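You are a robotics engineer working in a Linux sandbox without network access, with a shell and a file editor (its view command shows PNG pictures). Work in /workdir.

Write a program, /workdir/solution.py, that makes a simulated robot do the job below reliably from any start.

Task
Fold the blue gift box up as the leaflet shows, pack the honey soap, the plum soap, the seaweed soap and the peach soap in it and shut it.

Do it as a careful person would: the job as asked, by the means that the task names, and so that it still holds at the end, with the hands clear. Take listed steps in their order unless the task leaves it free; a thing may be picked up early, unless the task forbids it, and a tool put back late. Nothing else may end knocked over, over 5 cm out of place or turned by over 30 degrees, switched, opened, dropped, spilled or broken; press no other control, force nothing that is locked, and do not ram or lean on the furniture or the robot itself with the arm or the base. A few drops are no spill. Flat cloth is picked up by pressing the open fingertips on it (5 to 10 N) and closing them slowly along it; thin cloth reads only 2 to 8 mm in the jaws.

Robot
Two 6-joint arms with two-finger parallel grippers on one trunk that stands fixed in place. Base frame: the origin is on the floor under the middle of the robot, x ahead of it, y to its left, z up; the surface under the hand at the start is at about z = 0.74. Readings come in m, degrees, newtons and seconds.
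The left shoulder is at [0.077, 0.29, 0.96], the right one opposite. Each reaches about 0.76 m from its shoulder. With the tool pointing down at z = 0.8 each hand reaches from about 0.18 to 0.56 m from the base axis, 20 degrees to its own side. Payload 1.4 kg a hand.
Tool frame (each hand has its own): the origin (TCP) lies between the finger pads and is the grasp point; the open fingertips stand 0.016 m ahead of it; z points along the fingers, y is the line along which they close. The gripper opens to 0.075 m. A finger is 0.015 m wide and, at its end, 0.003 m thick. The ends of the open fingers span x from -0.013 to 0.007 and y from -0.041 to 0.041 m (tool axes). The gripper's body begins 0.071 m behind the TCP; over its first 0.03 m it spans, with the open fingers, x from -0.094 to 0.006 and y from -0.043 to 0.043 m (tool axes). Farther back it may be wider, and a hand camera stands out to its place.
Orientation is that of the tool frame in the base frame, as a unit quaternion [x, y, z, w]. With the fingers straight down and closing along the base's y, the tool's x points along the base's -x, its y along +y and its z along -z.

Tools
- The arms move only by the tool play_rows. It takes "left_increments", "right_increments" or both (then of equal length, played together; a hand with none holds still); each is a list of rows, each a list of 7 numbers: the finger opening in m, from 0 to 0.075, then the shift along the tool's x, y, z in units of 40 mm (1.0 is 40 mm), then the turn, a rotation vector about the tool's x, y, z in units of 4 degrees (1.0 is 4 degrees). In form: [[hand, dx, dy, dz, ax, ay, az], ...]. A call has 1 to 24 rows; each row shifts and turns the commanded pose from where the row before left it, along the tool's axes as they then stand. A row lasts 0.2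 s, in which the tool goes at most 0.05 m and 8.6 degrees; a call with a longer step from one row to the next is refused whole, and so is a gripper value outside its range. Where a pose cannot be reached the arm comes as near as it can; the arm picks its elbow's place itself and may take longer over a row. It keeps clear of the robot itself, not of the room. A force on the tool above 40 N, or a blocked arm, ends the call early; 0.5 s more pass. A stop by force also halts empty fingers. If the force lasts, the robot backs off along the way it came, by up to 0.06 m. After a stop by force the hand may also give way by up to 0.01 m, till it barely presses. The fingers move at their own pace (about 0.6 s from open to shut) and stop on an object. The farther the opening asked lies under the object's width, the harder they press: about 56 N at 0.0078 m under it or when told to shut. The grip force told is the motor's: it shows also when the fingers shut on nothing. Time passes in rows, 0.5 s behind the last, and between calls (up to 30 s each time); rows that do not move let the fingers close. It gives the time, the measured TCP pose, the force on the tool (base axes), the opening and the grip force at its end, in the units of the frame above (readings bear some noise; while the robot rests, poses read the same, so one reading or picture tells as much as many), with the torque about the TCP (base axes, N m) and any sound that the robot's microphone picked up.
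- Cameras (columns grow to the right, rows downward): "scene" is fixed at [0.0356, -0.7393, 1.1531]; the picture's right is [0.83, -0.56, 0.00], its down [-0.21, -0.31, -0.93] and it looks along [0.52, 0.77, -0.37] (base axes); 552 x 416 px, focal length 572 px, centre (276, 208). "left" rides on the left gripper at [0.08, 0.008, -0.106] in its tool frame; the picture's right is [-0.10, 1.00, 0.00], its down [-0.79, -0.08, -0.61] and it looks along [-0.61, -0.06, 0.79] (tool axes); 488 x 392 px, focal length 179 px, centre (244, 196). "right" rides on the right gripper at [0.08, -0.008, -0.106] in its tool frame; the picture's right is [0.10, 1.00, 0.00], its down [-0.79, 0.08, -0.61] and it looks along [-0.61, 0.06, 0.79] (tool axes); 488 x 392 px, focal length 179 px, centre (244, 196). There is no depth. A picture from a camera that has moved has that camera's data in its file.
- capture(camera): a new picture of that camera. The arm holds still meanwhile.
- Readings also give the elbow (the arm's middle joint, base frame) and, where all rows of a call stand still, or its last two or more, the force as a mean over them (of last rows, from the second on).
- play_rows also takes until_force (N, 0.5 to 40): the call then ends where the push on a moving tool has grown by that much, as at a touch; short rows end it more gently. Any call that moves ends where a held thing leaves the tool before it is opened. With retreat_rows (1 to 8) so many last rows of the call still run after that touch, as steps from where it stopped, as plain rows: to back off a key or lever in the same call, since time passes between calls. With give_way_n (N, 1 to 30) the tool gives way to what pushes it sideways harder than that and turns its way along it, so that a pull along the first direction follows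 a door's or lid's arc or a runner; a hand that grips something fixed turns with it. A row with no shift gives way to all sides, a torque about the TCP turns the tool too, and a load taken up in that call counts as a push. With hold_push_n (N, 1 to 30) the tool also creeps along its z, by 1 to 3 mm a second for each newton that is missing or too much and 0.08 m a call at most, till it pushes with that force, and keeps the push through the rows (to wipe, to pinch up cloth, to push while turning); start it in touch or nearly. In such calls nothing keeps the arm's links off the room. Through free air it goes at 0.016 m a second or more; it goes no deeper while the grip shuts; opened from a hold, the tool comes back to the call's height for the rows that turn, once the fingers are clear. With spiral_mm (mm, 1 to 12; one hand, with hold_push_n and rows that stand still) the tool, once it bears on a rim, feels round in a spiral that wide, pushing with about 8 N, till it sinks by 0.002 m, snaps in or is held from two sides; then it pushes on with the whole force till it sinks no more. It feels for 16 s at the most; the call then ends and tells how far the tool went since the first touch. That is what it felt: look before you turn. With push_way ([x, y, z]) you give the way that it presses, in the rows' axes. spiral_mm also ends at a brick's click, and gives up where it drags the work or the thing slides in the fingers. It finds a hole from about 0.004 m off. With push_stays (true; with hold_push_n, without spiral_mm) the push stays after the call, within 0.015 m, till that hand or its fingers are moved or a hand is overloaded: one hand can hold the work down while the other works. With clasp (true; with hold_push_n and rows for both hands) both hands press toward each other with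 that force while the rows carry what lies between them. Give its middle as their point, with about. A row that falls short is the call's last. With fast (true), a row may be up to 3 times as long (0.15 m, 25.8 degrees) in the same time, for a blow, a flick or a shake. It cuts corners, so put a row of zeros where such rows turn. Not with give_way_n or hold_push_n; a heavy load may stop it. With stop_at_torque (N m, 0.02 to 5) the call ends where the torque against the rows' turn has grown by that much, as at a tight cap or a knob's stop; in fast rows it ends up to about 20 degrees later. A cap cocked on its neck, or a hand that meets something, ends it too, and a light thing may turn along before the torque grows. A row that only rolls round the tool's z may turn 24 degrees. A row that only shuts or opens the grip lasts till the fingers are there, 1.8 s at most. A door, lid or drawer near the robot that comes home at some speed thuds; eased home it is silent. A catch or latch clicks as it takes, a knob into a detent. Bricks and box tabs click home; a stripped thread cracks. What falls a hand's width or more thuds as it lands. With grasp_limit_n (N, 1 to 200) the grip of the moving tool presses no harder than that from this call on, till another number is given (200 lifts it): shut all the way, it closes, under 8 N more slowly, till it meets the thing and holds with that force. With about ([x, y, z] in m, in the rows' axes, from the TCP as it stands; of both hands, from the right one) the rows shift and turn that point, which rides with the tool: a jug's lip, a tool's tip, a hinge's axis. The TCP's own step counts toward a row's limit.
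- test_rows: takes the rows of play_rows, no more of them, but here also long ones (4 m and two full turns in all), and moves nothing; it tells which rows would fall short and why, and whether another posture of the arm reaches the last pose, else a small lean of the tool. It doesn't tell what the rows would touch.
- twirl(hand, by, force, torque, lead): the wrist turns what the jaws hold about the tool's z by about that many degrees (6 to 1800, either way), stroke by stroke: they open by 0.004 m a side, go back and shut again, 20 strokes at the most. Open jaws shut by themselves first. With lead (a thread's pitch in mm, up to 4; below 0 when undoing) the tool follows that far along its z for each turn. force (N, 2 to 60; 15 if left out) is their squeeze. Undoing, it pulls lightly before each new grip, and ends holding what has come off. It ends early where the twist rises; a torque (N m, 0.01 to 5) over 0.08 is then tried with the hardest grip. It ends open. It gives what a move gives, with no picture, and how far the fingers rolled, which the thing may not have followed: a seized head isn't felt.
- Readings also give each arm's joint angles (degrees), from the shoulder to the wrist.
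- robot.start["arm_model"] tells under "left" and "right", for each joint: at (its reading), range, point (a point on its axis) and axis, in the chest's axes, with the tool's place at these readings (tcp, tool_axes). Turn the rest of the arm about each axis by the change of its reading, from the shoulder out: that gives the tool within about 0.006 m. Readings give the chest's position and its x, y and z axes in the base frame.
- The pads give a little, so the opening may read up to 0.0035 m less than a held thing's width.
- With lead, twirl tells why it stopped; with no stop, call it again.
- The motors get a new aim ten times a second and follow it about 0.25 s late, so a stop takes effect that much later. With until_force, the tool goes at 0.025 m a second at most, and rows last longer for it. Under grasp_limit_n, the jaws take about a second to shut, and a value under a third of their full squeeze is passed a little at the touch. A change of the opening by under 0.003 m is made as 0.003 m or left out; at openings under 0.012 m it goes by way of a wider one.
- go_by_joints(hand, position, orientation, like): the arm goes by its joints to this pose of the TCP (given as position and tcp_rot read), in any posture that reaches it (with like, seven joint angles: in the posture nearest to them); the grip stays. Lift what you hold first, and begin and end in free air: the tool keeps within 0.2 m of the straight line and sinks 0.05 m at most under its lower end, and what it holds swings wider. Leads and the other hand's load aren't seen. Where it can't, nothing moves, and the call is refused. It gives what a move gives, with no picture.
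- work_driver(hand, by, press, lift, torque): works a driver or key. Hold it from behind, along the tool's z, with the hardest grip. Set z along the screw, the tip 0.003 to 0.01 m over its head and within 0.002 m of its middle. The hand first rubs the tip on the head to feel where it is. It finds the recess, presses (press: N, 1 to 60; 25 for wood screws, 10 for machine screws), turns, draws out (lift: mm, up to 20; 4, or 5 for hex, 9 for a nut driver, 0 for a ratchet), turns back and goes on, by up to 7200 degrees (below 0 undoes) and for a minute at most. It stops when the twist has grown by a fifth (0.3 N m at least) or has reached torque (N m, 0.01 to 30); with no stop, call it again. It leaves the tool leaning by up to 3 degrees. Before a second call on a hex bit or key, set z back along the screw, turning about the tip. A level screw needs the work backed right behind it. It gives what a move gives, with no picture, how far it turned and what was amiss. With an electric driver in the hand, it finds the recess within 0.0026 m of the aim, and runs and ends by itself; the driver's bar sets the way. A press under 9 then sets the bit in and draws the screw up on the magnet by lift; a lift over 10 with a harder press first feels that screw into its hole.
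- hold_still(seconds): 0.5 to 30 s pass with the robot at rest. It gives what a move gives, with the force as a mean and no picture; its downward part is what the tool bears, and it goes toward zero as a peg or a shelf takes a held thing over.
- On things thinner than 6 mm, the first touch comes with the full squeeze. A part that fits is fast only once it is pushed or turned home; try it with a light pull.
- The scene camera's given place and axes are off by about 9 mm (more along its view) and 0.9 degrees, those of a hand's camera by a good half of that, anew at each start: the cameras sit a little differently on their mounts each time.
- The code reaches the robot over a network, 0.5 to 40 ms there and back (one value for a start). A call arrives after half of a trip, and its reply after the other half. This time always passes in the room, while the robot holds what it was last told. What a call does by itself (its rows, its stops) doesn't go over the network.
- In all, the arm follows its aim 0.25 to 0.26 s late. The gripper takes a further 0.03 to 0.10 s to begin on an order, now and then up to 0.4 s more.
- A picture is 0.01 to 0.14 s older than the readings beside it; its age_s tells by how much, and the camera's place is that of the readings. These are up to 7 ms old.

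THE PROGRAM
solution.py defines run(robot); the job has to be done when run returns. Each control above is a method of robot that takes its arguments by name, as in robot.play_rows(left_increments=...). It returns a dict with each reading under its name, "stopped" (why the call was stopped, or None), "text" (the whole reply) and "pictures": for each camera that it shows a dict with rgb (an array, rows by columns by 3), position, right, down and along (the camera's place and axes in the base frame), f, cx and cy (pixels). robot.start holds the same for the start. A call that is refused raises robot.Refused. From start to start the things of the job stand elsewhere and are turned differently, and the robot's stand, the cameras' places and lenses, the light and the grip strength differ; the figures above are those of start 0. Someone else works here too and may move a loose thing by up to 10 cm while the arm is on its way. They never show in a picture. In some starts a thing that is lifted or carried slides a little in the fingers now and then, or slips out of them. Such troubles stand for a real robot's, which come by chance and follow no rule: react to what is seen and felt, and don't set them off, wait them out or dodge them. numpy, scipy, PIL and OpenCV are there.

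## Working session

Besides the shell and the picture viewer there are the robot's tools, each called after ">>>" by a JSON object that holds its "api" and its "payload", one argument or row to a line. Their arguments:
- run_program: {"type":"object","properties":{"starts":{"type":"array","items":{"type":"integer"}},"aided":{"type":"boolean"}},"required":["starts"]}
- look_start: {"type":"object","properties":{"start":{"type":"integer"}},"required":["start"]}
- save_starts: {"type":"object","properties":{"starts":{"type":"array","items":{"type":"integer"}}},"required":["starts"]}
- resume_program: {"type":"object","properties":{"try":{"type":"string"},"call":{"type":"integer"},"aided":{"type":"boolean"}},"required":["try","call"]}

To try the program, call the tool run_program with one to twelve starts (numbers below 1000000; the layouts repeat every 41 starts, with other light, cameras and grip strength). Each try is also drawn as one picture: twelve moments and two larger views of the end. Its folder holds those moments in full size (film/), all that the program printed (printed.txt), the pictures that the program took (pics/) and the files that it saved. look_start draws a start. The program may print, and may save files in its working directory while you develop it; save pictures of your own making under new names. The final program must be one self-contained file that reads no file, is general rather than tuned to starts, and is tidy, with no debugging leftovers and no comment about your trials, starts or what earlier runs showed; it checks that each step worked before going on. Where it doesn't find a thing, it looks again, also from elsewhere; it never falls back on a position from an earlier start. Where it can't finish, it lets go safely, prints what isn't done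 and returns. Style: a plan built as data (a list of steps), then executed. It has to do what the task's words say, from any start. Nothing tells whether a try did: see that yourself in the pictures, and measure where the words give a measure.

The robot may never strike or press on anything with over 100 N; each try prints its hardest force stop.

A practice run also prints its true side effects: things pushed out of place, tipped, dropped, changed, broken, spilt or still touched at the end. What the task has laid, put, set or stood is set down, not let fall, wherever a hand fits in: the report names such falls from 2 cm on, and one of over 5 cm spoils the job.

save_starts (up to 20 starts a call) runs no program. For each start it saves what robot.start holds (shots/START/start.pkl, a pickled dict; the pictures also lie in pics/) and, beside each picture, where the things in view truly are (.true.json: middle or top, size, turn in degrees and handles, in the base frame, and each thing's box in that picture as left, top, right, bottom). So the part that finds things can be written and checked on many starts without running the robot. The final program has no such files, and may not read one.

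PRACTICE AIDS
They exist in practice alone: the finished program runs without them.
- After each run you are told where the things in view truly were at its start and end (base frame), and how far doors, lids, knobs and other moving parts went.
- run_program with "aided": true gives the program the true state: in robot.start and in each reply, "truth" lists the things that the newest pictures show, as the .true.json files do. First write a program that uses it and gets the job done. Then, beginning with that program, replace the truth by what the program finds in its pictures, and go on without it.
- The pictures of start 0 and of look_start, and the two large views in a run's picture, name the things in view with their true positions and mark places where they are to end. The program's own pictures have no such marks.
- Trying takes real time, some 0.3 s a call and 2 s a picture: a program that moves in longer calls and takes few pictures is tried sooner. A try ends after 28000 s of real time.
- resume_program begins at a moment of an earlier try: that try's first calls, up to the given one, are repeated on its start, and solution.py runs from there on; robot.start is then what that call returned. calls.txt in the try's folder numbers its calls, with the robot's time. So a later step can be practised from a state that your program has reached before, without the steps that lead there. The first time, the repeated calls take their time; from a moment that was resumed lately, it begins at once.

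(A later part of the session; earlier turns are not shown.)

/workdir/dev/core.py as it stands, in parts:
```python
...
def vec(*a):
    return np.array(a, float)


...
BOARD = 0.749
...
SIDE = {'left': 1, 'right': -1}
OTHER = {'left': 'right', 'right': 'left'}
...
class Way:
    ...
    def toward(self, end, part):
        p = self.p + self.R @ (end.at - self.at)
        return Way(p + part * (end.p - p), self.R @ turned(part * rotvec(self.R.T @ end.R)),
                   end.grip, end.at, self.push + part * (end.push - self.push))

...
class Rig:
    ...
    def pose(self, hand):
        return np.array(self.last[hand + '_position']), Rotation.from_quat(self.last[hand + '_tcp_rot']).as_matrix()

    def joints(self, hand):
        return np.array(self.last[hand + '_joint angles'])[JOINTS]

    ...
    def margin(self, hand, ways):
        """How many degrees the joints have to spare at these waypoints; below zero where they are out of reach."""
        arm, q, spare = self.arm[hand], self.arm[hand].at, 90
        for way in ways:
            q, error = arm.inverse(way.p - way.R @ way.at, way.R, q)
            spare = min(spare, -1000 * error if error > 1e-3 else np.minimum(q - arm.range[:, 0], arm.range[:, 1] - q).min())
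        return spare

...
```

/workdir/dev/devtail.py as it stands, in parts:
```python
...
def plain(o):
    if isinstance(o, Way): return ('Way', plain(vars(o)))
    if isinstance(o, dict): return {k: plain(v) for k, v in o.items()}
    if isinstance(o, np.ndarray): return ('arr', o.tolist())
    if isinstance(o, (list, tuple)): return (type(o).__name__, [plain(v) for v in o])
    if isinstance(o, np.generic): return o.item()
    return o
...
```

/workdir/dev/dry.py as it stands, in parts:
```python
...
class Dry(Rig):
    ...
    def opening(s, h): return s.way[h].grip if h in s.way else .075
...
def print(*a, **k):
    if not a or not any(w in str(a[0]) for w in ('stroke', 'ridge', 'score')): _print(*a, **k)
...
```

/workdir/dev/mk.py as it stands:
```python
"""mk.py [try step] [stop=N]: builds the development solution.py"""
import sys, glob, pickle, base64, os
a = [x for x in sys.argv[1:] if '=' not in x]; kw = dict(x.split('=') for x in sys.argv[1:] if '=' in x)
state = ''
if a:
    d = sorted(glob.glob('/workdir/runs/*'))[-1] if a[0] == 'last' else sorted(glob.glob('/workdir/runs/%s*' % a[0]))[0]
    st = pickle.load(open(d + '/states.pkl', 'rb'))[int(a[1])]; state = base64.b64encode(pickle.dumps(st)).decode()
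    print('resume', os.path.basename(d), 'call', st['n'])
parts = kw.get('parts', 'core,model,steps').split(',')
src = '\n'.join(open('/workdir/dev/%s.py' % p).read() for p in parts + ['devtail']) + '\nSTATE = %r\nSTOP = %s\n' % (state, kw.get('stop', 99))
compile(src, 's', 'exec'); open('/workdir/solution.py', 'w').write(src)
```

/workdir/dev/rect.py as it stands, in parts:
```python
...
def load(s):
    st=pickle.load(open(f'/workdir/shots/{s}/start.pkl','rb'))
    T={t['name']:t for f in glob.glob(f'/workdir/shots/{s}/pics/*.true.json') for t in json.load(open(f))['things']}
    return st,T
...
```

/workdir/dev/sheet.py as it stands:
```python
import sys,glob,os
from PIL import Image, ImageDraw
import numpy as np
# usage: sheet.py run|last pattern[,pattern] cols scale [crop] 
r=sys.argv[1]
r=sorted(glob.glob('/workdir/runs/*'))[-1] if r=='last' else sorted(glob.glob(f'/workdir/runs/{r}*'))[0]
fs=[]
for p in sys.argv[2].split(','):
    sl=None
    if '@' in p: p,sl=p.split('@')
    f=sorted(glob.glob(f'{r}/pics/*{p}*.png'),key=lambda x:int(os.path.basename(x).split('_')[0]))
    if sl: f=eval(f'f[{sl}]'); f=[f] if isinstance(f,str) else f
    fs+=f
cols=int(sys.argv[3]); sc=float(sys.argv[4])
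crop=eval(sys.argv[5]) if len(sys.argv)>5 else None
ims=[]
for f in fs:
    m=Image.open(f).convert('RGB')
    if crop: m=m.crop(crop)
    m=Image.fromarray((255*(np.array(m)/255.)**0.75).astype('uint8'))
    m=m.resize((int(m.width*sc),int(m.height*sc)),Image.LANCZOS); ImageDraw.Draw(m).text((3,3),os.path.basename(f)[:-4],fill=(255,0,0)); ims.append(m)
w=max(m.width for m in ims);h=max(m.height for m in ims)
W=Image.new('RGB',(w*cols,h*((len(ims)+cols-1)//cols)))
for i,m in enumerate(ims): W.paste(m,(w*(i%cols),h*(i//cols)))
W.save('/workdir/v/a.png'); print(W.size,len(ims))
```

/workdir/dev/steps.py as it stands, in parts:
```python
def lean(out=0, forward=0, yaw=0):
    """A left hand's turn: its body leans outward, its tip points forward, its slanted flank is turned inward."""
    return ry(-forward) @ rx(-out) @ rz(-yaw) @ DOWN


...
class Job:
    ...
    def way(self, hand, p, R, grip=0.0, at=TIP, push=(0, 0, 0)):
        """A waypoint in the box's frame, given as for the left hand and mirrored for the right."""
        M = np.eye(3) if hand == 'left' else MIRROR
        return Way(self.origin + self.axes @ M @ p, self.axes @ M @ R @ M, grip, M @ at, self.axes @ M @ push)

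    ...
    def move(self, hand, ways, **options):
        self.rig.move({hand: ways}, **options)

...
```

>>> {"api": "resume_program", "payload": {
  "try": "072_start23",
  "call": 448,
  "aided": true
}}

```text
start 23: the program ran to its end; ended at 651 s after 41 calls; force stops 0; side effects: none; picture: runs/074_start23/film.png
truly, at the start (base frame, m): blue gift box middle [0.444, -0.01, 0.75], turned -90.0 degrees; honey soap middle [0.576, 0.369, 0.758], turned -109.0 degrees; blue gift box inside top [0.448, -0.01, 0.751], turned -90.0 degrees; plum soap middle [0.37, -0.324, 0.758], turned -51.0 degrees; seaweed soap middle [0.493, 0.327, 0.758], turned 129.0 degrees; peach soap middle [0.5, -0.272, 0.758], turned 41.0 degrees; blue gift box right front ear middle [0.36, -0.128, 0.75], turned to -0.0 degrees (shut 90.0, open 0.0); blue gift box front wall middle [0.358, -0.01, 0.75], turned to 0.0 degrees (shut 90.0, open 0.0); blue gift box right outer wall middle [0.444, -0.136, 0.75], turned to 0.0 degrees (shut 90.0, open 0.0); blue gift box right wall top middle [0.444, -0.168, 0.75], turned to -0.0 degrees (shut 90.0, open 0.0); blue gift box left front ear middle [0.36, 0.108, 0.75], turned to -0.0 degrees (shut 90.0, open 0.0); blue gift box right inner wall middle [0.444, -0.2, 0.75], turned to -0.0 degrees (shut 90.0, open 0.0); blue gift box left outer wall middle [0.444, 0.116, 0.75], turned to 0.0 degrees (shut 90.0, open 0.0); blue gift box right back ear middle [0.528, -0.128, 0.75], turned to 0.0 degrees (shut 90.0, open 0.0); blue gift box back wall middle [0.53, -0.01, 0.75], turned to -0.0 degrees (shut 90.0, open 0.0); gift box work board middle [0.528, -0.01, 0.744], turned -90.0 degrees
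truly, at the end (base frame, m): blue gift box middle [0.399, -0.014, 0.75], turned -95.0 degrees; blue gift box lid middle [0.399, -0.014, 0.813], turned to 85.8 degrees (shut 90.0, open 0.0); blue gift box tuck flap middle [0.345, -0.009, 0.79], turned to 93.5 degrees (shut 90.0, open 0.0); blue gift box right wall top middle [0.39, -0.107, 0.81], turned to 91.5 degrees (shut 90.0, open 0.0); blue gift box front wall middle [0.343, -0.008, 0.78], turned to 89.3 degrees (shut 90.0, open 0.0); blue gift box right lid wing middle [0.388, -0.101, 0.791], turned to 89.4 degrees (shut 90.0, open 0.0); blue gift box right outer wall middle [0.39, -0.109, 0.78], turned to 89.6 degrees (shut 90.0, open 0.0); blue gift box left wall top middle [0.407, 0.08, 0.81], turned to 89.4 degrees (shut 90.0, open 0.0); blue gift box back wall middle [0.454, -0.019, 0.78], turned to 90.7 degrees (shut 90.0, open 0.0); blue gift box left lid wing middle [0.404, 0.074, 0.791], turned to 88.9 degrees (shut 90.0, open 0.0); blue gift box left outer wall middle [0.408, 0.082, 0.78], turned to 89.6 degrees (shut 90.0, open 0.0); gift box work board middle [0.528, -0.011, 0.744], turned -90.0 degrees
truly, parts that move: blue gift box right front ear turns from 90 (shut) to 0 (open) degrees: -0 at the start, -0 to 89.5 on the way, 89.5 at the end; blue gift box front wall turns from 90 (shut) to 0 (open) degrees: 0 at the start, 0 to 89.4 on the way, 89.3 at the end; blue gift box right outer wall turns from 90 (shut) to 0 (open) degrees: 0 at the start, 0 to 89.6 on the way, 89.6 at the end; blue gift box right wall top turns from 90 (shut) to 0 (open) degrees: -0 at the start, -0 to 91.5 on the way, 91.5 at the end; blue gift box left front ear turns from 90 (shut) to 0 (open) degrees: -0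 at the start, -0 to -0 on the way, -0 at the end; blue gift box right inner wall turns from 90 (shut) to 0 (open) degrees: -0 at the start, -0 to 87.8 on the way, 87.8 at the end; blue gift box left outer wall turns from 90 (shut) to 0 (open) degrees: 0 at the start, 0 to 89.6 on the way, 89.6 at the end; blue gift box right back ear turns from 90 (shut) to 0 (open) degrees: 0 at the start, 0 to 0 on the way, 0 at the end
```

```bash
cd /workdir && dev/lg | sed -E 's/(llw|rlw)=(88|89|90) //g' | tail -12
```

```text
  #465 40 l=34 tf=130 [0.398, -0.014, 0.75] -95.0 
 t630  r [-46. -15.  84.] err [ 5. -1.  1.] F [-0.7  0.1 -0.7] g38.1
  #470 56 l=53 tf=132 [0.398, -0.014, 0.75] -95.0 
 t633  r [-49. -15.  59.] err [5. 0. 4.] F [-0.3  0.2 -1.5] g38.1
  #475 70 l=67 tf=131 [0.398, -0.014, 0.75] -95.0 
 t636  r [-15. -15.  87.] err [ 1. -1. -1.] F [-1.2 -0.  -1.1] g59.9
  #479 free l=72 tf=102 [0.399, -0.014, 0.75] -95.0 
 t638  r [-20. -15.  62.] err [ 2. -1.  1.] F [ 0.1  0.6 -5.5] g60.3
  #483 home l=92 tf=88 [0.399, -0.014, 0.75] -95.0 
 t640  r [-20. -15. 142.] err [ 1. -1. -3.] F [-0.8 -0.2  1.5] g59.9
  #487 off l=86 tf=94 [0.399, -0.014, 0.75] -95.0 
  #489 later l=86 tf=94 [0.399, -0.014, 0.75] -95.0 
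```

```bash
cd /workdir && cp dev/steps.py dev/steps_v1.py && python3 dev/sheet.py last "scene@-1,left@-1,right@-1" 3 1
```

```text
(1656, 416) 3
```

View /workdir/v/a.png

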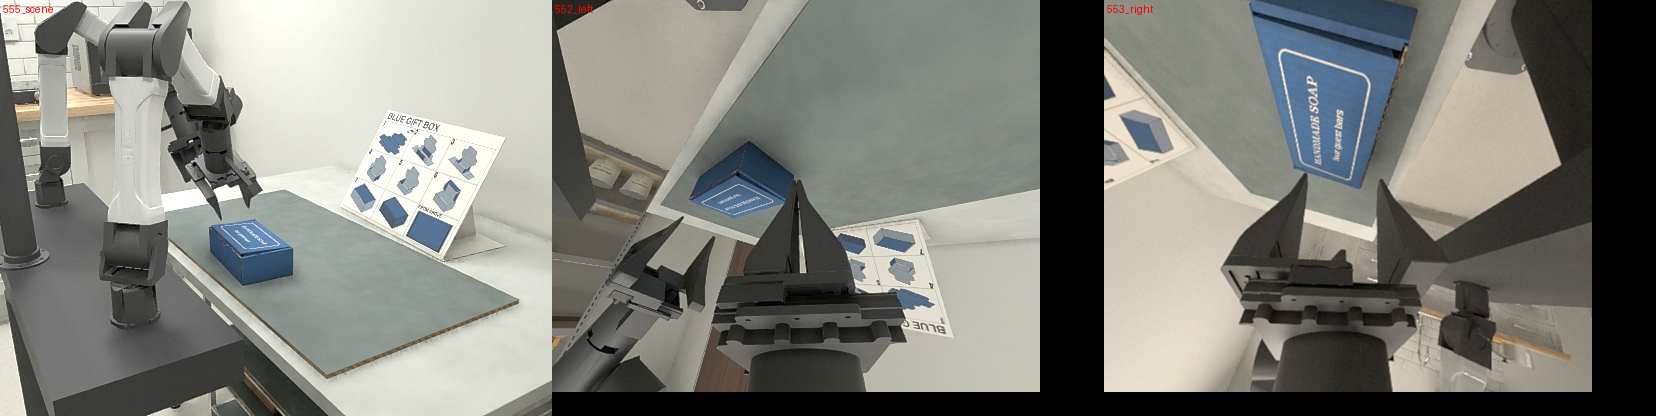

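```bash
cd /workdir && ls runs/069_start23 runs/069_start23/pics | head -20; cat runs/069_start23/pics/$(ls runs/069_start23/pics | grep left.json | head -1); echo; head -c 900 runs/069_start23/pics/$(ls runs/069_start23/pics | grep left.true | head -1); echo; for d in runs/*; do n=$(ls $d/pics 2>/dev/null | grep -cE '(left|right).png'); [ $n -gt 8 ] && echo -n "$(basename $d):$n "; done; head -c 600 runs/069_start23/calls.txt; cat dev/rect2.py; df -h . | tail -1
```

```text
runs/069_start23:
calls.txt
film
film.png
log.txt
pics
printed.txt
solution.py
states.pkl

runs/069_start23/pics:
450_scene.json
450_scene.png
455_scene.json
455_scene.png
456_right.json
456_right.png
458_scene.json
458_scene.png
459_right.json
{"position": [0.3493, 0.2094, 0.8542], "right": [0.8312, 0.5489, 0.0875], "down": [-0.1544, 0.0767, 0.985], "along": [0.534, -0.8323, 0.1484], "f": 179.2, "cx": 244.0, "cy": 196.0, "age_s": 0.054}

003_start1:10 004_start1:10 008_start1:22 009_start1:9 010_start1:18 011_start1:16 012_start1:10 013_start1:26 014_start1:23 015_start1:10 025_start1:23 032_start18:18 032_start23:15 034_start23:13 038_start23:12 039_start23:12 043_start23:20 044_start23:20 046_start23:13 047_start23:9 048_start23:18 050_start23:13 051_start23:11 052_start23:14 053_start23:17 054_start23:10 056_start23:11 057_start23:18 058_start23:16 059_start23:12 060_start23:13 061_start23:17 062_start23:9 063_start23:16 064_start23:17 065_start23:37 066_start23:33 067_start23:28 068_start23:27 069_start23:32 070_start23:17 071_start23:21 072_start23:19 073_start23:15 074_start23:15 1 0.0 s capture
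2 4.2 s play_rows
3 5.7 s play_rows
4 9.9 s play_rows
5 9.9 s capture
6 11.6 s play_rows
7 13.8 s play_rows
8 16.4 s play_rows
9 18.1 s play_rows
10 21.0 s play_rows
11 24.0 s play_rows
12 26.1 s play_rows
13 27.6 s play_rows
14 27.6 s capture
15 28.9 s play_rows
16 31.7 s play_rows
17 36.0 s play_rows
18 37.1 s play_rows
19 37.1 s capture
20 38.5 s play_rows
21 41.4 s play_rows
22 44.3 s play_rows
23 45.7 s play_rows
24 46.7 s play_rows
25 49.6 s play_rows
26 52.5 s play_rows
27 54.7 s play_rows
28 56.2 s play_rows
29 56.2 s capture
30 57.3 s play_rows
31 60.1 s play_rows
32 6import sys,json
sys.argv=sys.argv[:1]; __name__='x'
exec(open('/workdir/dev/rect.py').read())
def pic(path):
    d=json.load(open(path+'.json')); d['rgb']=cv2.imread(path+'.png')[...,::-1].copy(); return d
/dev/vda        252G  2.3G   79G   3% /head: error reading 'runs/069_start23/pics/': Is a directory
```

```bash
cd /workdir && cat > dev/x_cal.py <<'E'
def survey(job, hand):
    rig, rng = job.rig, np.random.default_rng(5 + SIDE[hand])
    job.origin, job.axes = vec(0.39, 0, BOARD), np.eye(3)
    job.move(OTHER[hand], job.way(OTHER[hand], (-0.08, 0.3, 0.17), lean(20, 10, 30)))
    data, n = [], 0
    while n < 26:
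        out, forward, yaw = rng.uniform(0, 60), rng.uniform(0, 55), rng.choice([0, 30, 60, 90, 90])
        w = job.way(hand, (rng.uniform(-0.09, 0.09), rng.uniform(0, 0.17), rng.uniform(0.04, 0.15)), lean(out, forward, yaw), rng.choice([0, 0.03, 0.075]))
        path = [rig.way[hand].toward(w, f) for f in (0.25, 0.5, 0.75, 1)]
        low = min((v.p + v.R @ (vec(*c) - v.at))[2] - BOARD for v in path for c in ((0.09, 0, -0.11), (-0.094, 0.04, -0.071), (-0.094, -0.04, -0.071)))
        near = min((v.p + v.R @ (vec(*c) - v.at))[0] for v in path for c in ((0.09, 0, -0.11), (0, 0, -0.2), (-0.094, 0, -0.071)))
        if low < 0.06 or near < 0.22 or rig.margin(hand, path) < 10: continue
        n += 1
        try: job.move(hand, w)
        except Trouble as e: print(e); continue
        before = rig.last
        rep = rig.robot.capture(camera=hand)
        pic = {k: (np.array(v).tolist() if k != 'rgb' else cv2.imencode('.png', v[..., ::-1])[1].tobytes()) for k, v in rep['pictures'][hand].items()}
        data.append(dict(hand=hand, pic=pic, q=rig.joints(hand).tolist(), pose=[np.array(a).tolist() for a in rig.pose(hand)], told=[np.array(a).tolist() for a in rig.told[hand]], grip=rig.opening(hand), lean=(out, forward, int(yaw)), keys=list(rep)))
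    pickle.dump(plain(dict(data=data, T=rig.robot.T, model=rig.robot.start['arm_model'], chest=(rig.robot.start['chest position'], rig.robot.start['chest axes']))), open('cal_%s.pkl' % hand, 'wb'))
    rig.robot.capture(camera='scene')
PLAN = [('survey', survey, 'left'), ('survey', survey, 'right')]
E
python3 dev/mk.py parts=core,model,steps,x_cal; python3 - <<'E'
import json,glob
for s in range(30):
    T={t['name']:t for f in glob.glob(f'/workdir/shots/{s}/pics/*.true.json') for t in (lambda j: j if isinstance(j,list) else j.get('things',[]))(json.load(open(f)))}
    b=T.get('blue gift box'); w=T.get('gift box work board')
    print(s,b and (b['centre'][:2],b['yaw']),w and w['centre'][:2],[ (n[:2],[round(c*100) for c in t['centre'][:2]]) for n,t in sorted(T.items()) if 'soap' in n])
E
```

```text
0 ([0.458, -0.009], -52.0) None [('ho', [44, 27]), ('pe', [56, -28]), ('pl', [53, -39]), ('se', [42, 33])]
1 ([0.444, 0.04], -90.0) None [('ho', [33, 34]), ('pe', [44, -28]), ('pl', [53, -33]), ('se', [39, 40])]
2 ([0.47, 0.121], -92.0) [0.528, 0.09] [('ho', [58, 41]), ('pe', [54, -26]), ('pl', [60, -14]), ('se', [50, 47])]
3 ([0.497, 0.105], 138.0) None [('ho', [56, 44]), ('pe', [56, -23]), ('pl', [40, -30]), ('se', [36, 35])]
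4 ([0.415, -0.051], -131.0) [0.478, -0.06] [('ho', [30, 28]), ('pe', [53, -34]), ('pl', [40, -44]), ('se', [33, 20])]
5 ([0.432, 0.005], -44.0) None [('ho', [56, 35]), ('pe', [52, -29]), ('pl', [31, -20]), ('se', [38, 46])]
6 ([0.542, 0.102], 91.0) [0.478, 0.09] [('ho', [37, 48]), ('pe', [51, -23]), ('pl', [37, -28]), ('se', [57, 39])]
7 ([0.526, 0.008], 104.0) None [('ho', [31, 36]), ('pe', [51, -38]), ('pl', [32, -34]), ('se', [50, 35])]
8 ([0.444, 0.04], -90.0) None [('ho', [62, 27]), ('pe', [60, -22]), ('pl', [42, -22]), ('se', [46, 39])]
9 ([0.444, 0.04], -90.0) [0.528, 0.04] [('ho', [59, 25]), ('pe', [38, -22]), ('pl', [59, -20]), ('se', [57, 38])]
10 ([0.395, 0.092], -90.0) None [('ho', [57, 32]), ('pe', [28, -16]), ('pl', [34, -26]), ('se', [33, 36])]
11 ([0.535, 0.091], 31.0) [0.528, 0.14] [('ho', [34, 46]), ('pe', [61, -19]), ('pl', [56, -12]), ('se', [50, 54])]
12 ([0.344, 0.14], -90.0) None [('ho', [44, 34]), ('pe', [36, -18]), ('pl', [23, -18]), ('se', [45, 52])]
13 ([0.444, 0.04], -90.0) None [('ho', [34, 28]), ('pe', [57, -28]), ('pl', [37, -30]), ('se', [55, 27])]
14 ([0.464, -0.066], 51.0) None [('ho', [35, 38]), ('pe', [26, -35]), ('pl', [47, -30]), ('se', [51, 21])]
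15 ([0.344, -0.06], -90.0) None [('ho', [41, 20]), ('pe', [42, -42]), ('pl', [44, -33]), ('se', [38, 31])]
16 ([0.451, 0.089], -151.0) [0.478, 0.04] [('ho', [46, 41]), ('pe', [45, -31]), ('pl', [28, -22]), ('se', [34, 31])]
17 ([0.502, -0.038], 20.0) None [('ho', [57, 37]), ('pe', [37, -25]), ('pl', [60, -21]), ('se', [34, 29])]
18 ([0.394, 0.04], -90.0) None [('ho', [41, 42]), ('pe', [55, -18]), ('pl', [30, -26]), ('se', [52, 34])]
19 ([0.444, 0.04], -90.0) [0.528, 0.04] [('ho', [37, 34]), ('pe', [42, -26]), ('pl', [62, -28]), ('se', [52, 30])]
20 ([0.344, -0.01], -90.0) None [('ho', [52, 26]), ('pe', [46, -37]), ('pl', [34, -40]), ('se', [44, 38])]
21 ([0.344, 0.09], -90.0) None [('ho', [44, 33]), ('pe', [49, -20]), ('pl', [24, -12]), ('se', [42, 48])]
22 ([0.372, -0.006], -131.0) None [('ho', [26, 19]), ('pe', [42, -37]), ('pl', [30, -34]), ('se', [47, 39])]
23 ([0.444, -0.01], -90.0) [0.528, -0.01] [('ho', [58, 37]), ('pe', [50, -27]), ('pl', [37, -32]), ('se', [49, 33])]
24 ([0.524, -0.014], 123.0) [0.478, -0.06] [('ho', [39, 28]), ('pe', [46, -41]), ('pl', [53, -29]), ('se', [31, 31])]
25 ([0.444, 0.04], -90.0) [0.528, 0.04] [('ho', [34, 24]), ('pe', [44, -28]), ('pl', [57, -16]), ('se', [37, 36])]
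26 ([0.431, 0.089], 23.0) [0.431, 0.111] [('ho', [26, 41]), ('pe', [52, -19]), ('pl', [39, -14]), ('se', [50, 38])]
27 ([0.316, 0.03], -104.0) [0.378, 0.04] [('ho', [38, 34]), ('pe', [34, -31]), ('pl', [44, -32]), ('se', [45, 30])]
28 ([0.344, 0.04], -90.0) None [('ho', [51, 36]), ('pe', [48, -21]), ('pl', [29, -34]), ('se', [45, 24])]
29 ([0.444, 0.04], -90.0) None [('ho', [34, 28]), ('pe', [36, -23]), ('pl', [62, -19]), ('se', [36, 40])]
```

>>> {"api": "run_program", "payload": {
  "starts": [0,6,18,23],
  "aided": true
}}

```text
start 0: the program ran to its end; ended at 117 s after 108 calls; force stops 0; side effects: none; picture: runs/075_start0/film.png
truly, at the start (base frame, m): blue gift box middle [0.458, -0.009, 0.75], turned -52.0 degrees; honey soap middle [0.442, 0.273, 0.758], turned -4.0 degrees; blue gift box inside top [0.461, -0.006, 0.751], turned -52.0 degrees; plum soap middle [0.526, -0.392, 0.758], turned -130.0 degrees; seaweed soap middle [0.425, 0.333, 0.758], turned 158.0 degrees; peach soap middle [0.56, -0.284, 0.758], turned 52.0 degrees; blue gift box left inner wall middle [0.342, 0.142, 0.75], turned to -0.0 degrees (shut 90.0, open 0.0); blue gift box left wall top middle [0.361, 0.117, 0.75], turned to -0.0 degrees (shut 90.0, open 0.0); blue gift box left outer wall middle [0.381, 0.091, 0.75], turned to 0.0 degrees (shut 90.0, open 0.0); blue gift box left front ear middle [0.319, 0.033, 0.75], turned to -0.0 degrees (shut 90.0, open 0.0); blue gift box left back ear middle [0.453, 0.136, 0.75], turned to 0.0 degrees (shut 90.0, open 0.0); blue gift box front wall middle [0.39, -0.061, 0.75], turned to 0.0 degrees (shut 90.0, open 0.0); blue gift box left lid wing middle [0.527, 0.184, 0.75], turned to 0.0 degrees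 (shut 90.0, open 0.0); blue gift box back wall middle [0.526, 0.044, 0.75], turned to -0.0 degrees (shut 90.0, open 0.0); blue gift box right front ear middle [0.463, -0.154, 0.75], turned to -0.0 degrees (shut 90.0, open 0.0); blue gift box lid middle [0.593, 0.096, 0.75], turned to 0.0 degrees (shut 90.0, open 0.0)
truly, at the end (base frame, m): blue gift box middle [0.458, -0.009, 0.75], turned -52.0 degrees; honey soap middle [0.442, 0.273, 0.758], turned -4.0 degrees; blue gift box inside top [0.461, -0.006, 0.751], turned -52.0 degrees; plum soap middle [0.526, -0.392, 0.758], turned -130.0 degrees; seaweed soap middle [0.425, 0.333, 0.758], turned 158.0 degrees; peach soap middle [0.56, -0.284, 0.758], turned 52.0 degrees; blue gift box right front ear middle [0.463, -0.154, 0.75], turned to -0.0 degrees (shut 90.0, open 0.0); blue gift box front wall middle [0.39, -0.061, 0.75], turned to 0.0 degrees (shut 90.0, open 0.0); blue gift box right outer wall middle [0.535, -0.109, 0.75], turned to 0.0 degrees (shut 90.0, open 0.0); blue gift box right wall top middle [0.555, -0.134, 0.75], turned to -0.0 degrees (shut 90.0, open 0.0); blue gift box right inner wall middle [0.574, -0.159, 0.75], turned to -0.0 degrees (shut 90.0, open 0.0); gift box work board middle [0.528, -0.06, 0.744], turned -90.0 degrees; blue gift box right back ear middle [0.597, -0.051, 0.75], turned to 0.0 degrees (shut 90.0, open 0.0); blue gift box left inner wall middle [0.342, 0.142, 0.75], turned to -0.0 degrees (shut 90.0, open 0.0); blue gift box left wall top middle [0.361, 0.117, 0.75], turned to -0.0 degrees (shut 90.0, open 0.0); blue gift box left front ear middle [0.319, 0.033, 0.75], turned to -0.0 degrees (shut 90.0, open 0.0)
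truly, parts that move: blue gift box left inner wall turns from 90 (shut) to 0 (open) degrees: -0 at the start, -0 to -0 on the way, -0 at the end; blue gift box left wall top turns from 90 (shut) to 0 (open) degrees: -0 at the start, -0 to -0 on the way, -0 at the end; blue gift box left outer wall turns from 90 (shut) to 0 (open) degrees: 0 at the start, 0 to 0 on the way, 0 at the end; blue gift box left front ear turns from 90 (shut) to 0 (open) degrees: -0 at the start, -0 to -0 on the way, -0 at the end; blue gift box left back ear turns from 90 (shut) to 0 (open) degrees: 0 at the start, 0 to 0 on the way, 0 at the end; blue gift box front wall turns from 90 (shut) to 0 (open) degrees: 0 at the start, 0 to 0 on the way, 0 at the end; blue gift box left lid wing turns from 90 (shut) to 0 (open) degrees: 0 at the start, 0 to 0 on the way, 0 at the end; blue gift box back wall turns from 90 (shut) to 0 (open) degrees: -0 at the start, -0 to -0 on the way, -0 at the end

start 6: the program ran to its end; ended at 116 s after 108 calls; force stops 0; side effects: none; picture: runs/075_start6/film.png
truly, at the start (base frame, m): blue gift box middle [0.542, 0.102, 0.75], turned 91.0 degrees; honey soap middle [0.372, 0.481, 0.758], turned -152.0 degrees; blue gift box inside top [0.538, 0.102, 0.751], turned 91.0 degrees; plum soap middle [0.366, -0.282, 0.758], turned 74.0 degrees; seaweed soap middle [0.569, 0.394, 0.758], turned 0.0 degrees; peach soap middle [0.511, -0.234, 0.758], turned -65.0 degrees; blue gift box right lid wing middle [0.368, 0.209, 0.75], turned to 0.0 degrees (shut 90.0, open 0.0); blue gift box left lid wing middle [0.371, -0.011, 0.75], turned to 0.0 degrees (shut 90.0, open 0.0); blue gift box tuck flap middle [0.289, 0.098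, 0.75], turned to 0.0 degrees (shut 90.0, open 0.0); blue gift box right back ear middle [0.456, 0.219, 0.75], turned to 0.0 degrees (shut 90.0, open 0.0); blue gift box lid middle [0.371, 0.099, 0.75], turned to 0.0 degrees (shut 90.0, open 0.0); blue gift box left back ear middle [0.459, -0.017, 0.75], turned to 0.0 degrees (shut 90.0, open 0.0); blue gift box back wall middle [0.456, 0.101, 0.75], turned to -0.0 degrees (shut 90.0, open 0.0); gift box work board middle [0.478, 0.09, 0.744], turned -90.0 degrees; blue gift box right outer wall middle [0.54, 0.228, 0.75], turned to 0.0 degrees (shut 90.0, open 0.0); blue gift box right wall top middle [0.539, 0.26, 0.75], turned to -0.0 degrees (shut 90.0, open 0.0)
truly, at the end (base frame, m): blue gift box middle [0.542, 0.102, 0.75], turned 91.0 degrees; honey soap middle [0.372, 0.481, 0.758], turned -152.0 degrees; blue gift box inside top [0.538, 0.102, 0.751], turned 91.0 degrees; plum soap middle [0.366, -0.282, 0.758], turned 74.0 degrees; seaweed soap middle [0.569, 0.394, 0.758], turned 0.0 degrees; peach soap middle [0.511, -0.234, 0.758], turned -65.0 degrees; blue gift box left inner wall middle [0.545, -0.088, 0.75], turned to -0.0 degrees (shut 90.0, open 0.0); blue gift box left back ear middle [0.459, -0.017, 0.75], turned to 0.0 degrees (shut 90.0, open 0.0); blue gift box left wall top middle [0.545, -0.056, 0.75], turned to -0.0 degrees (shut 90.0, open 0.0); blue gift box right lid wing middle [0.368, 0.209, 0.75], turned to 0.0 degrees (shut 90.0, open 0.0); blue gift box left lid wing middle [0.371, -0.011, 0.75], turned to 0.0 degrees (shut 90.0, open 0.0); blue gift box left outer wall middle [0.544, -0.024, 0.75], turned to 0.0 degrees (shut 90.0, open 0.0); blue gift box right back ear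 middle [0.456, 0.219, 0.75], turned to 0.0 degrees (shut 90.0, open 0.0); blue gift box tuck flap middle [0.289, 0.098, 0.75], turned to 0.0 degrees (shut 90.0, open 0.0); blue gift box lid middle [0.371, 0.099, 0.75], turned to 0.0 degrees (shut 90.0, open 0.0); blue gift box left front ear middle [0.628, -0.015, 0.75], turned to -0.0 degrees (shut 90.0, open 0.0)
truly, parts that move: blue gift box right lid wing turns from 90 (shut) to 0 (open) degrees: 0 at the start, 0 to 0 on the way, 0 at the end; blue gift box left lid wing turns from 90 (shut) to 0 (open) degrees: 0 at the start, 0 to 0 on the way, 0 at the end; blue gift box tuck flap turns from 90 (shut) to 0 (open) degrees: 0 at the start, 0 to 0 on the way, 0 at the end; blue gift box right back ear turns from 90 (shut) to 0 (open) degrees: 0 at the start, 0 to 0 on the way, 0 at the end; blue gift box lid turns from 90 (shut) to 0 (open) degrees: 0 at the start, 0 to 0 on the way, 0 at the end; blue gift box left back ear turns from 90 (shut) to 0 (open) degrees: 0 at the start, 0 to 0 on the way, 0 at the end; blue gift box back wall turns from 90 (shut) to 0 (open) degrees: -0 at the start, -0 to -0 on the way, -0 at the end; blue gift box right outer wall turns from 90 (shut) to 0 (open) degrees: 0 at the start, 0 to 0 on the way, 0 at the end

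start 18: the program ran to its end; ended at 117 s after 108 calls; force stops 0; side effects: none; picture: runs/075_start18/film.png
truly, at the start (base frame, m): blue gift box middle [0.394, 0.04, 0.75], turned -90.0 degrees; honey soap middle [0.407, 0.422, 0.758], turned -142.0 degrees; blue gift box inside top [0.398, 0.04, 0.751], turned -90.0 degrees; plum soap middle [0.303, -0.264, 0.758], turned 176.0 degrees; seaweed soap middle [0.523, 0.336, 0.758], turned 36.0 degrees; peach soap middle [0.548, -0.184, 0.758], turned 7.0 degrees; blue gift box left front ear middle [0.31, 0.158, 0.75], turned to -0.0 degrees (shut 90.0, open 0.0); blue gift box left outer wall middle [0.394, 0.166, 0.75], turned to 0.0 degrees (shut 90.0, open 0.0); blue gift box left wall top middle [0.394, 0.198, 0.75], turned to -0.0 degrees (shut 90.0, open 0.0); blue gift box left inner wall middle [0.394, 0.23, 0.75], turned to -0.0 degrees (shut 90.0, open 0.0); blue gift box front wall middle [0.308, 0.04, 0.75], turned to 0.0 degrees (shut 90.0, open 0.0); blue gift box right front ear middle [0.31, -0.078, 0.75], turned to -0.0 degrees (shut 90.0, open 0.0); blue gift box right outer wall middle [0.394, -0.086, 0.75], turned to 0.0 degrees (shut 90.0, open 0.0); blue gift box right wall top middle [0.394, -0.118, 0.75], turned to -0.0 degrees (shut 90.0, open 0.0); blue gift box left back ear middle [0.478, 0.158, 0.75], turned to 0.0 degrees (shut 90.0, open 0.0); blue gift box right inner wall middle [0.394, -0.15, 0.75], turned to -0.0 degrees (shut 90.0, open 0.0)
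truly, at the end (base frame, m): blue gift box middle [0.394, 0.04, 0.75], turned -90.0 degrees; honey soap middle [0.407, 0.422, 0.758], turned -142.0 degrees; blue gift box inside top [0.398, 0.04, 0.751], turned -90.0 degrees; plum soap middle [0.303, -0.264, 0.758], turned 176.0 degrees; seaweed soap middle [0.523, 0.336, 0.758], turned 36.0 degrees; peach soap middle [0.548, -0.184, 0.758], turned 7.0 degrees; blue gift box right inner wall middle [0.394, -0.15, 0.75], turned to -0.0 degrees (shut 90.0, open 0.0); blue gift box right wall top middle [0.394, -0.118, 0.75], turned to -0.0 degrees (shut 90.0, open 0.0); blue gift box right outer wall middle [0.394, -0.086, 0.75], turned to 0.0 degrees (shut 90.0, open 0.0); blue gift box right back ear middle [0.478, -0.078, 0.75], turned to 0.0 degrees (shut 90.0, open 0.0); blue gift box right front ear middle [0.31, -0.078, 0.75], turned to -0.0 degrees (shut 90.0, open 0.0); blue gift box right lid wing middle [0.566, -0.07, 0.75], turned to 0.0 degrees (shut 90.0, open 0.0); blue gift box left inner wall middle [0.394, 0.23, 0.75], turned to -0.0 degrees (shut 90.0, open 0.0); blue gift box left wall top middle [0.394, 0.198, 0.75], turned to -0.0 degrees (shut 90.0, open 0.0); blue gift box left front ear middle [0.31, 0.158, 0.75], turned to -0.0 degrees (shut 90.0, open 0.0); blue gift box left outer wall middle [0.394, 0.166, 0.75], turned to 0.0 degrees (shut 90.0, open 0.0)
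truly, parts that move: blue gift box left front ear turns from 90 (shut) to 0 (open) degrees: -0 at the start, -0 to -0 on the way, -0 at the end; blue gift box left outer wall turns from 90 (shut) to 0 (open) degrees: 0 at the start, 0 to 0 on the way, 0 at the end; blue gift box left wall top turns from 90 (shut) to 0 (open) degrees: -0 at the start, -0 to -0 on the way, -0 at the end; blue gift box left inner wall turns from 90 (shut) to 0 (open) degrees: -0 at the start, -0 to -0 on the way, -0 at the end; blue gift box front wall turns from 90 (shut) to 0 (open) degrees: 0 at the start, 0 to 0 on the way, 0 at the end; blue gift box right front ear turns from 90 (shut) to 0 (open) degrees: -0 at the start, -0 to -0 on the way, -0 at the end; blue gift box right outer wall turns from 90 (shut) to 0 (open) degrees: 0 at the start, 0 to 0 on the way, 0 at the end; blue gift box right wall top turns from 90 (shut) to 0 (open) degrees: -0 at the start, -0 to -0 on the way, -0 at the end

start 23: the program ran to its end; ended at 115 s after 108 calls; force stops 0; side effects: none; picture: runs/075_start23/film.png
truly, at the start (base frame, m): blue gift box middle [0.444, -0.01, 0.75], turned -90.0 degrees; honey soap middle [0.576, 0.369, 0.758], turned -109.0 degrees; blue gift box inside top [0.448, -0.01, 0.751], turned -90.0 degrees; plum soap middle [0.37, -0.324, 0.758], turned -51.0 degrees; seaweed soap middle [0.493, 0.327, 0.758], turned 129.0 degrees; peach soap middle [0.5, -0.272, 0.758], turned 41.0 degrees; blue gift box right front ear middle [0.36, -0.128, 0.75], turned to -0.0 degrees (shut 90.0, open 0.0); blue gift box front wall middle [0.358, -0.01, 0.75], turned to 0.0 degrees (shut 90.0, open 0.0); blue gift box right outer wall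 middle [0.444, -0.136, 0.75], turned to 0.0 degrees (shut 90.0, open 0.0); blue gift box right wall top middle [0.444, -0.168, 0.75], turned to -0.0 degrees (shut 90.0, open 0.0); blue gift box left front ear middle [0.36, 0.108, 0.75], turned to -0.0 degrees (shut 90.0, open 0.0); blue gift box right inner wall middle [0.444, -0.2, 0.75], turned to -0.0 degrees (shut 90.0, open 0.0); blue gift box left outer wall middle [0.444, 0.116, 0.75], turned to 0.0 degrees (shut 90.0, open 0.0); blue gift box right back ear middle [0.528, -0.128, 0.75], turned to 0.0 degrees (shut 90.0, open 0.0); blue gift box back wall middle [0.53, -0.01, 0.75], turned to -0.0 degrees (shut 90.0, open 0.0); gift box work board middle [0.528, -0.01, 0.744], turned -90.0 degrees
truly, at the end (base frame, m): blue gift box middle [0.444, -0.01, 0.75], turned -90.0 degrees; honey soap middle [0.576, 0.369, 0.758], turned -109.0 degrees; blue gift box inside top [0.448, -0.01, 0.751], turned -90.0 degrees; plum soap middle [0.37, -0.324, 0.758], turned -51.0 degrees; seaweed soap middle [0.493, 0.327, 0.758], turned 129.0 degrees; peach soap middle [0.5, -0.272, 0.758], turned 41.0 degrees; blue gift box right wall top middle [0.444, -0.168, 0.75], turned to -0.0 degrees (shut 90.0, open 0.0); blue gift box right inner wall middle [0.444, -0.2, 0.75], turned to -0.0 degrees (shut 90.0, open 0.0); blue gift box right outer wall middle [0.444, -0.136, 0.75], turned to 0.0 degrees (shut 90.0, open 0.0); blue gift box right front ear middle [0.36, -0.128, 0.75], turned to -0.0 degrees (shut 90.0, open 0.0); blue gift box right back ear middle [0.528, -0.128, 0.75], turned to 0.0 degrees (shut 90.0, open 0.0); blue gift box front wall middle [0.358, -0.01, 0.75], turned to 0.0 degrees (shut 90.0,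 open 0.0); blue gift box back wall middle [0.53, -0.01, 0.75], turned to -0.0 degrees (shut 90.0, open 0.0); blue gift box right lid wing middle [0.616, -0.12, 0.75], turned to 0.0 degrees (shut 90.0, open 0.0); gift box work board middle [0.528, -0.01, 0.744], turned -90.0 degrees; blue gift box left inner wall middle [0.444, 0.18, 0.75], turned to -0.0 degrees (shut 90.0, open 0.0)
truly, parts that move: blue gift box right front ear turns from 90 (shut) to 0 (open) degrees: -0 at the start, -0 to -0 on the way, -0 at the end; blue gift box front wall turns from 90 (shut) to 0 (open) degrees: 0 at the start, 0 to 0 on the way, 0 at the end; blue gift box right outer wall turns from 90 (shut) to 0 (open) degrees: 0 at the start, 0 to 0 on the way, 0 at the end; blue gift box right wall top turns from 90 (shut) to 0 (open) degrees: -0 at the start, -0 to -0 on the way, -0 at the end; blue gift box left front ear turns from 90 (shut) to 0 (open) degrees: -0 at the start, -0 to -0 on the way, -0 at the end; blue gift box right inner wall turns from 90 (shut) to 0 (open) degrees: -0 at the start, -0 to -0 on the way, -0 at the end; blue gift box left outer wall turns from 90 (shut) to 0 (open) degrees: 0 at the start, 0 to 0 on the way, 0 at the end; blue gift box right back ear turns from 90 (shut) to 0 (open) degrees: 0 at the start, 0 to 0 on the way, 0 at the end
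```

```bash
cd /workdir && python3 - <<'E'
import glob,os
from PIL import Image
W=Image.new('RGB',(4*488,3*392))
for i,(s,k) in enumerate([(0,2),(0,9),(0,30),(0,41),(6,5),(6,14),(6,33),(6,47),(18,7),(18,37),(23,12),(23,44)]):
    f=sorted(glob.glob(f'runs/075_start{s}/pics/*left.png')+glob.glob(f'runs/075_start{s}/pics/*right.png'),key=lambda x:int(os.path.basename(x).split('_')[0]))
    W.paste(Image.open(f[k]),(488*(i%4),392*(i//4)))
W.resize((1600,964)).save('v/a.png')
E
```

```text
(no output)
```

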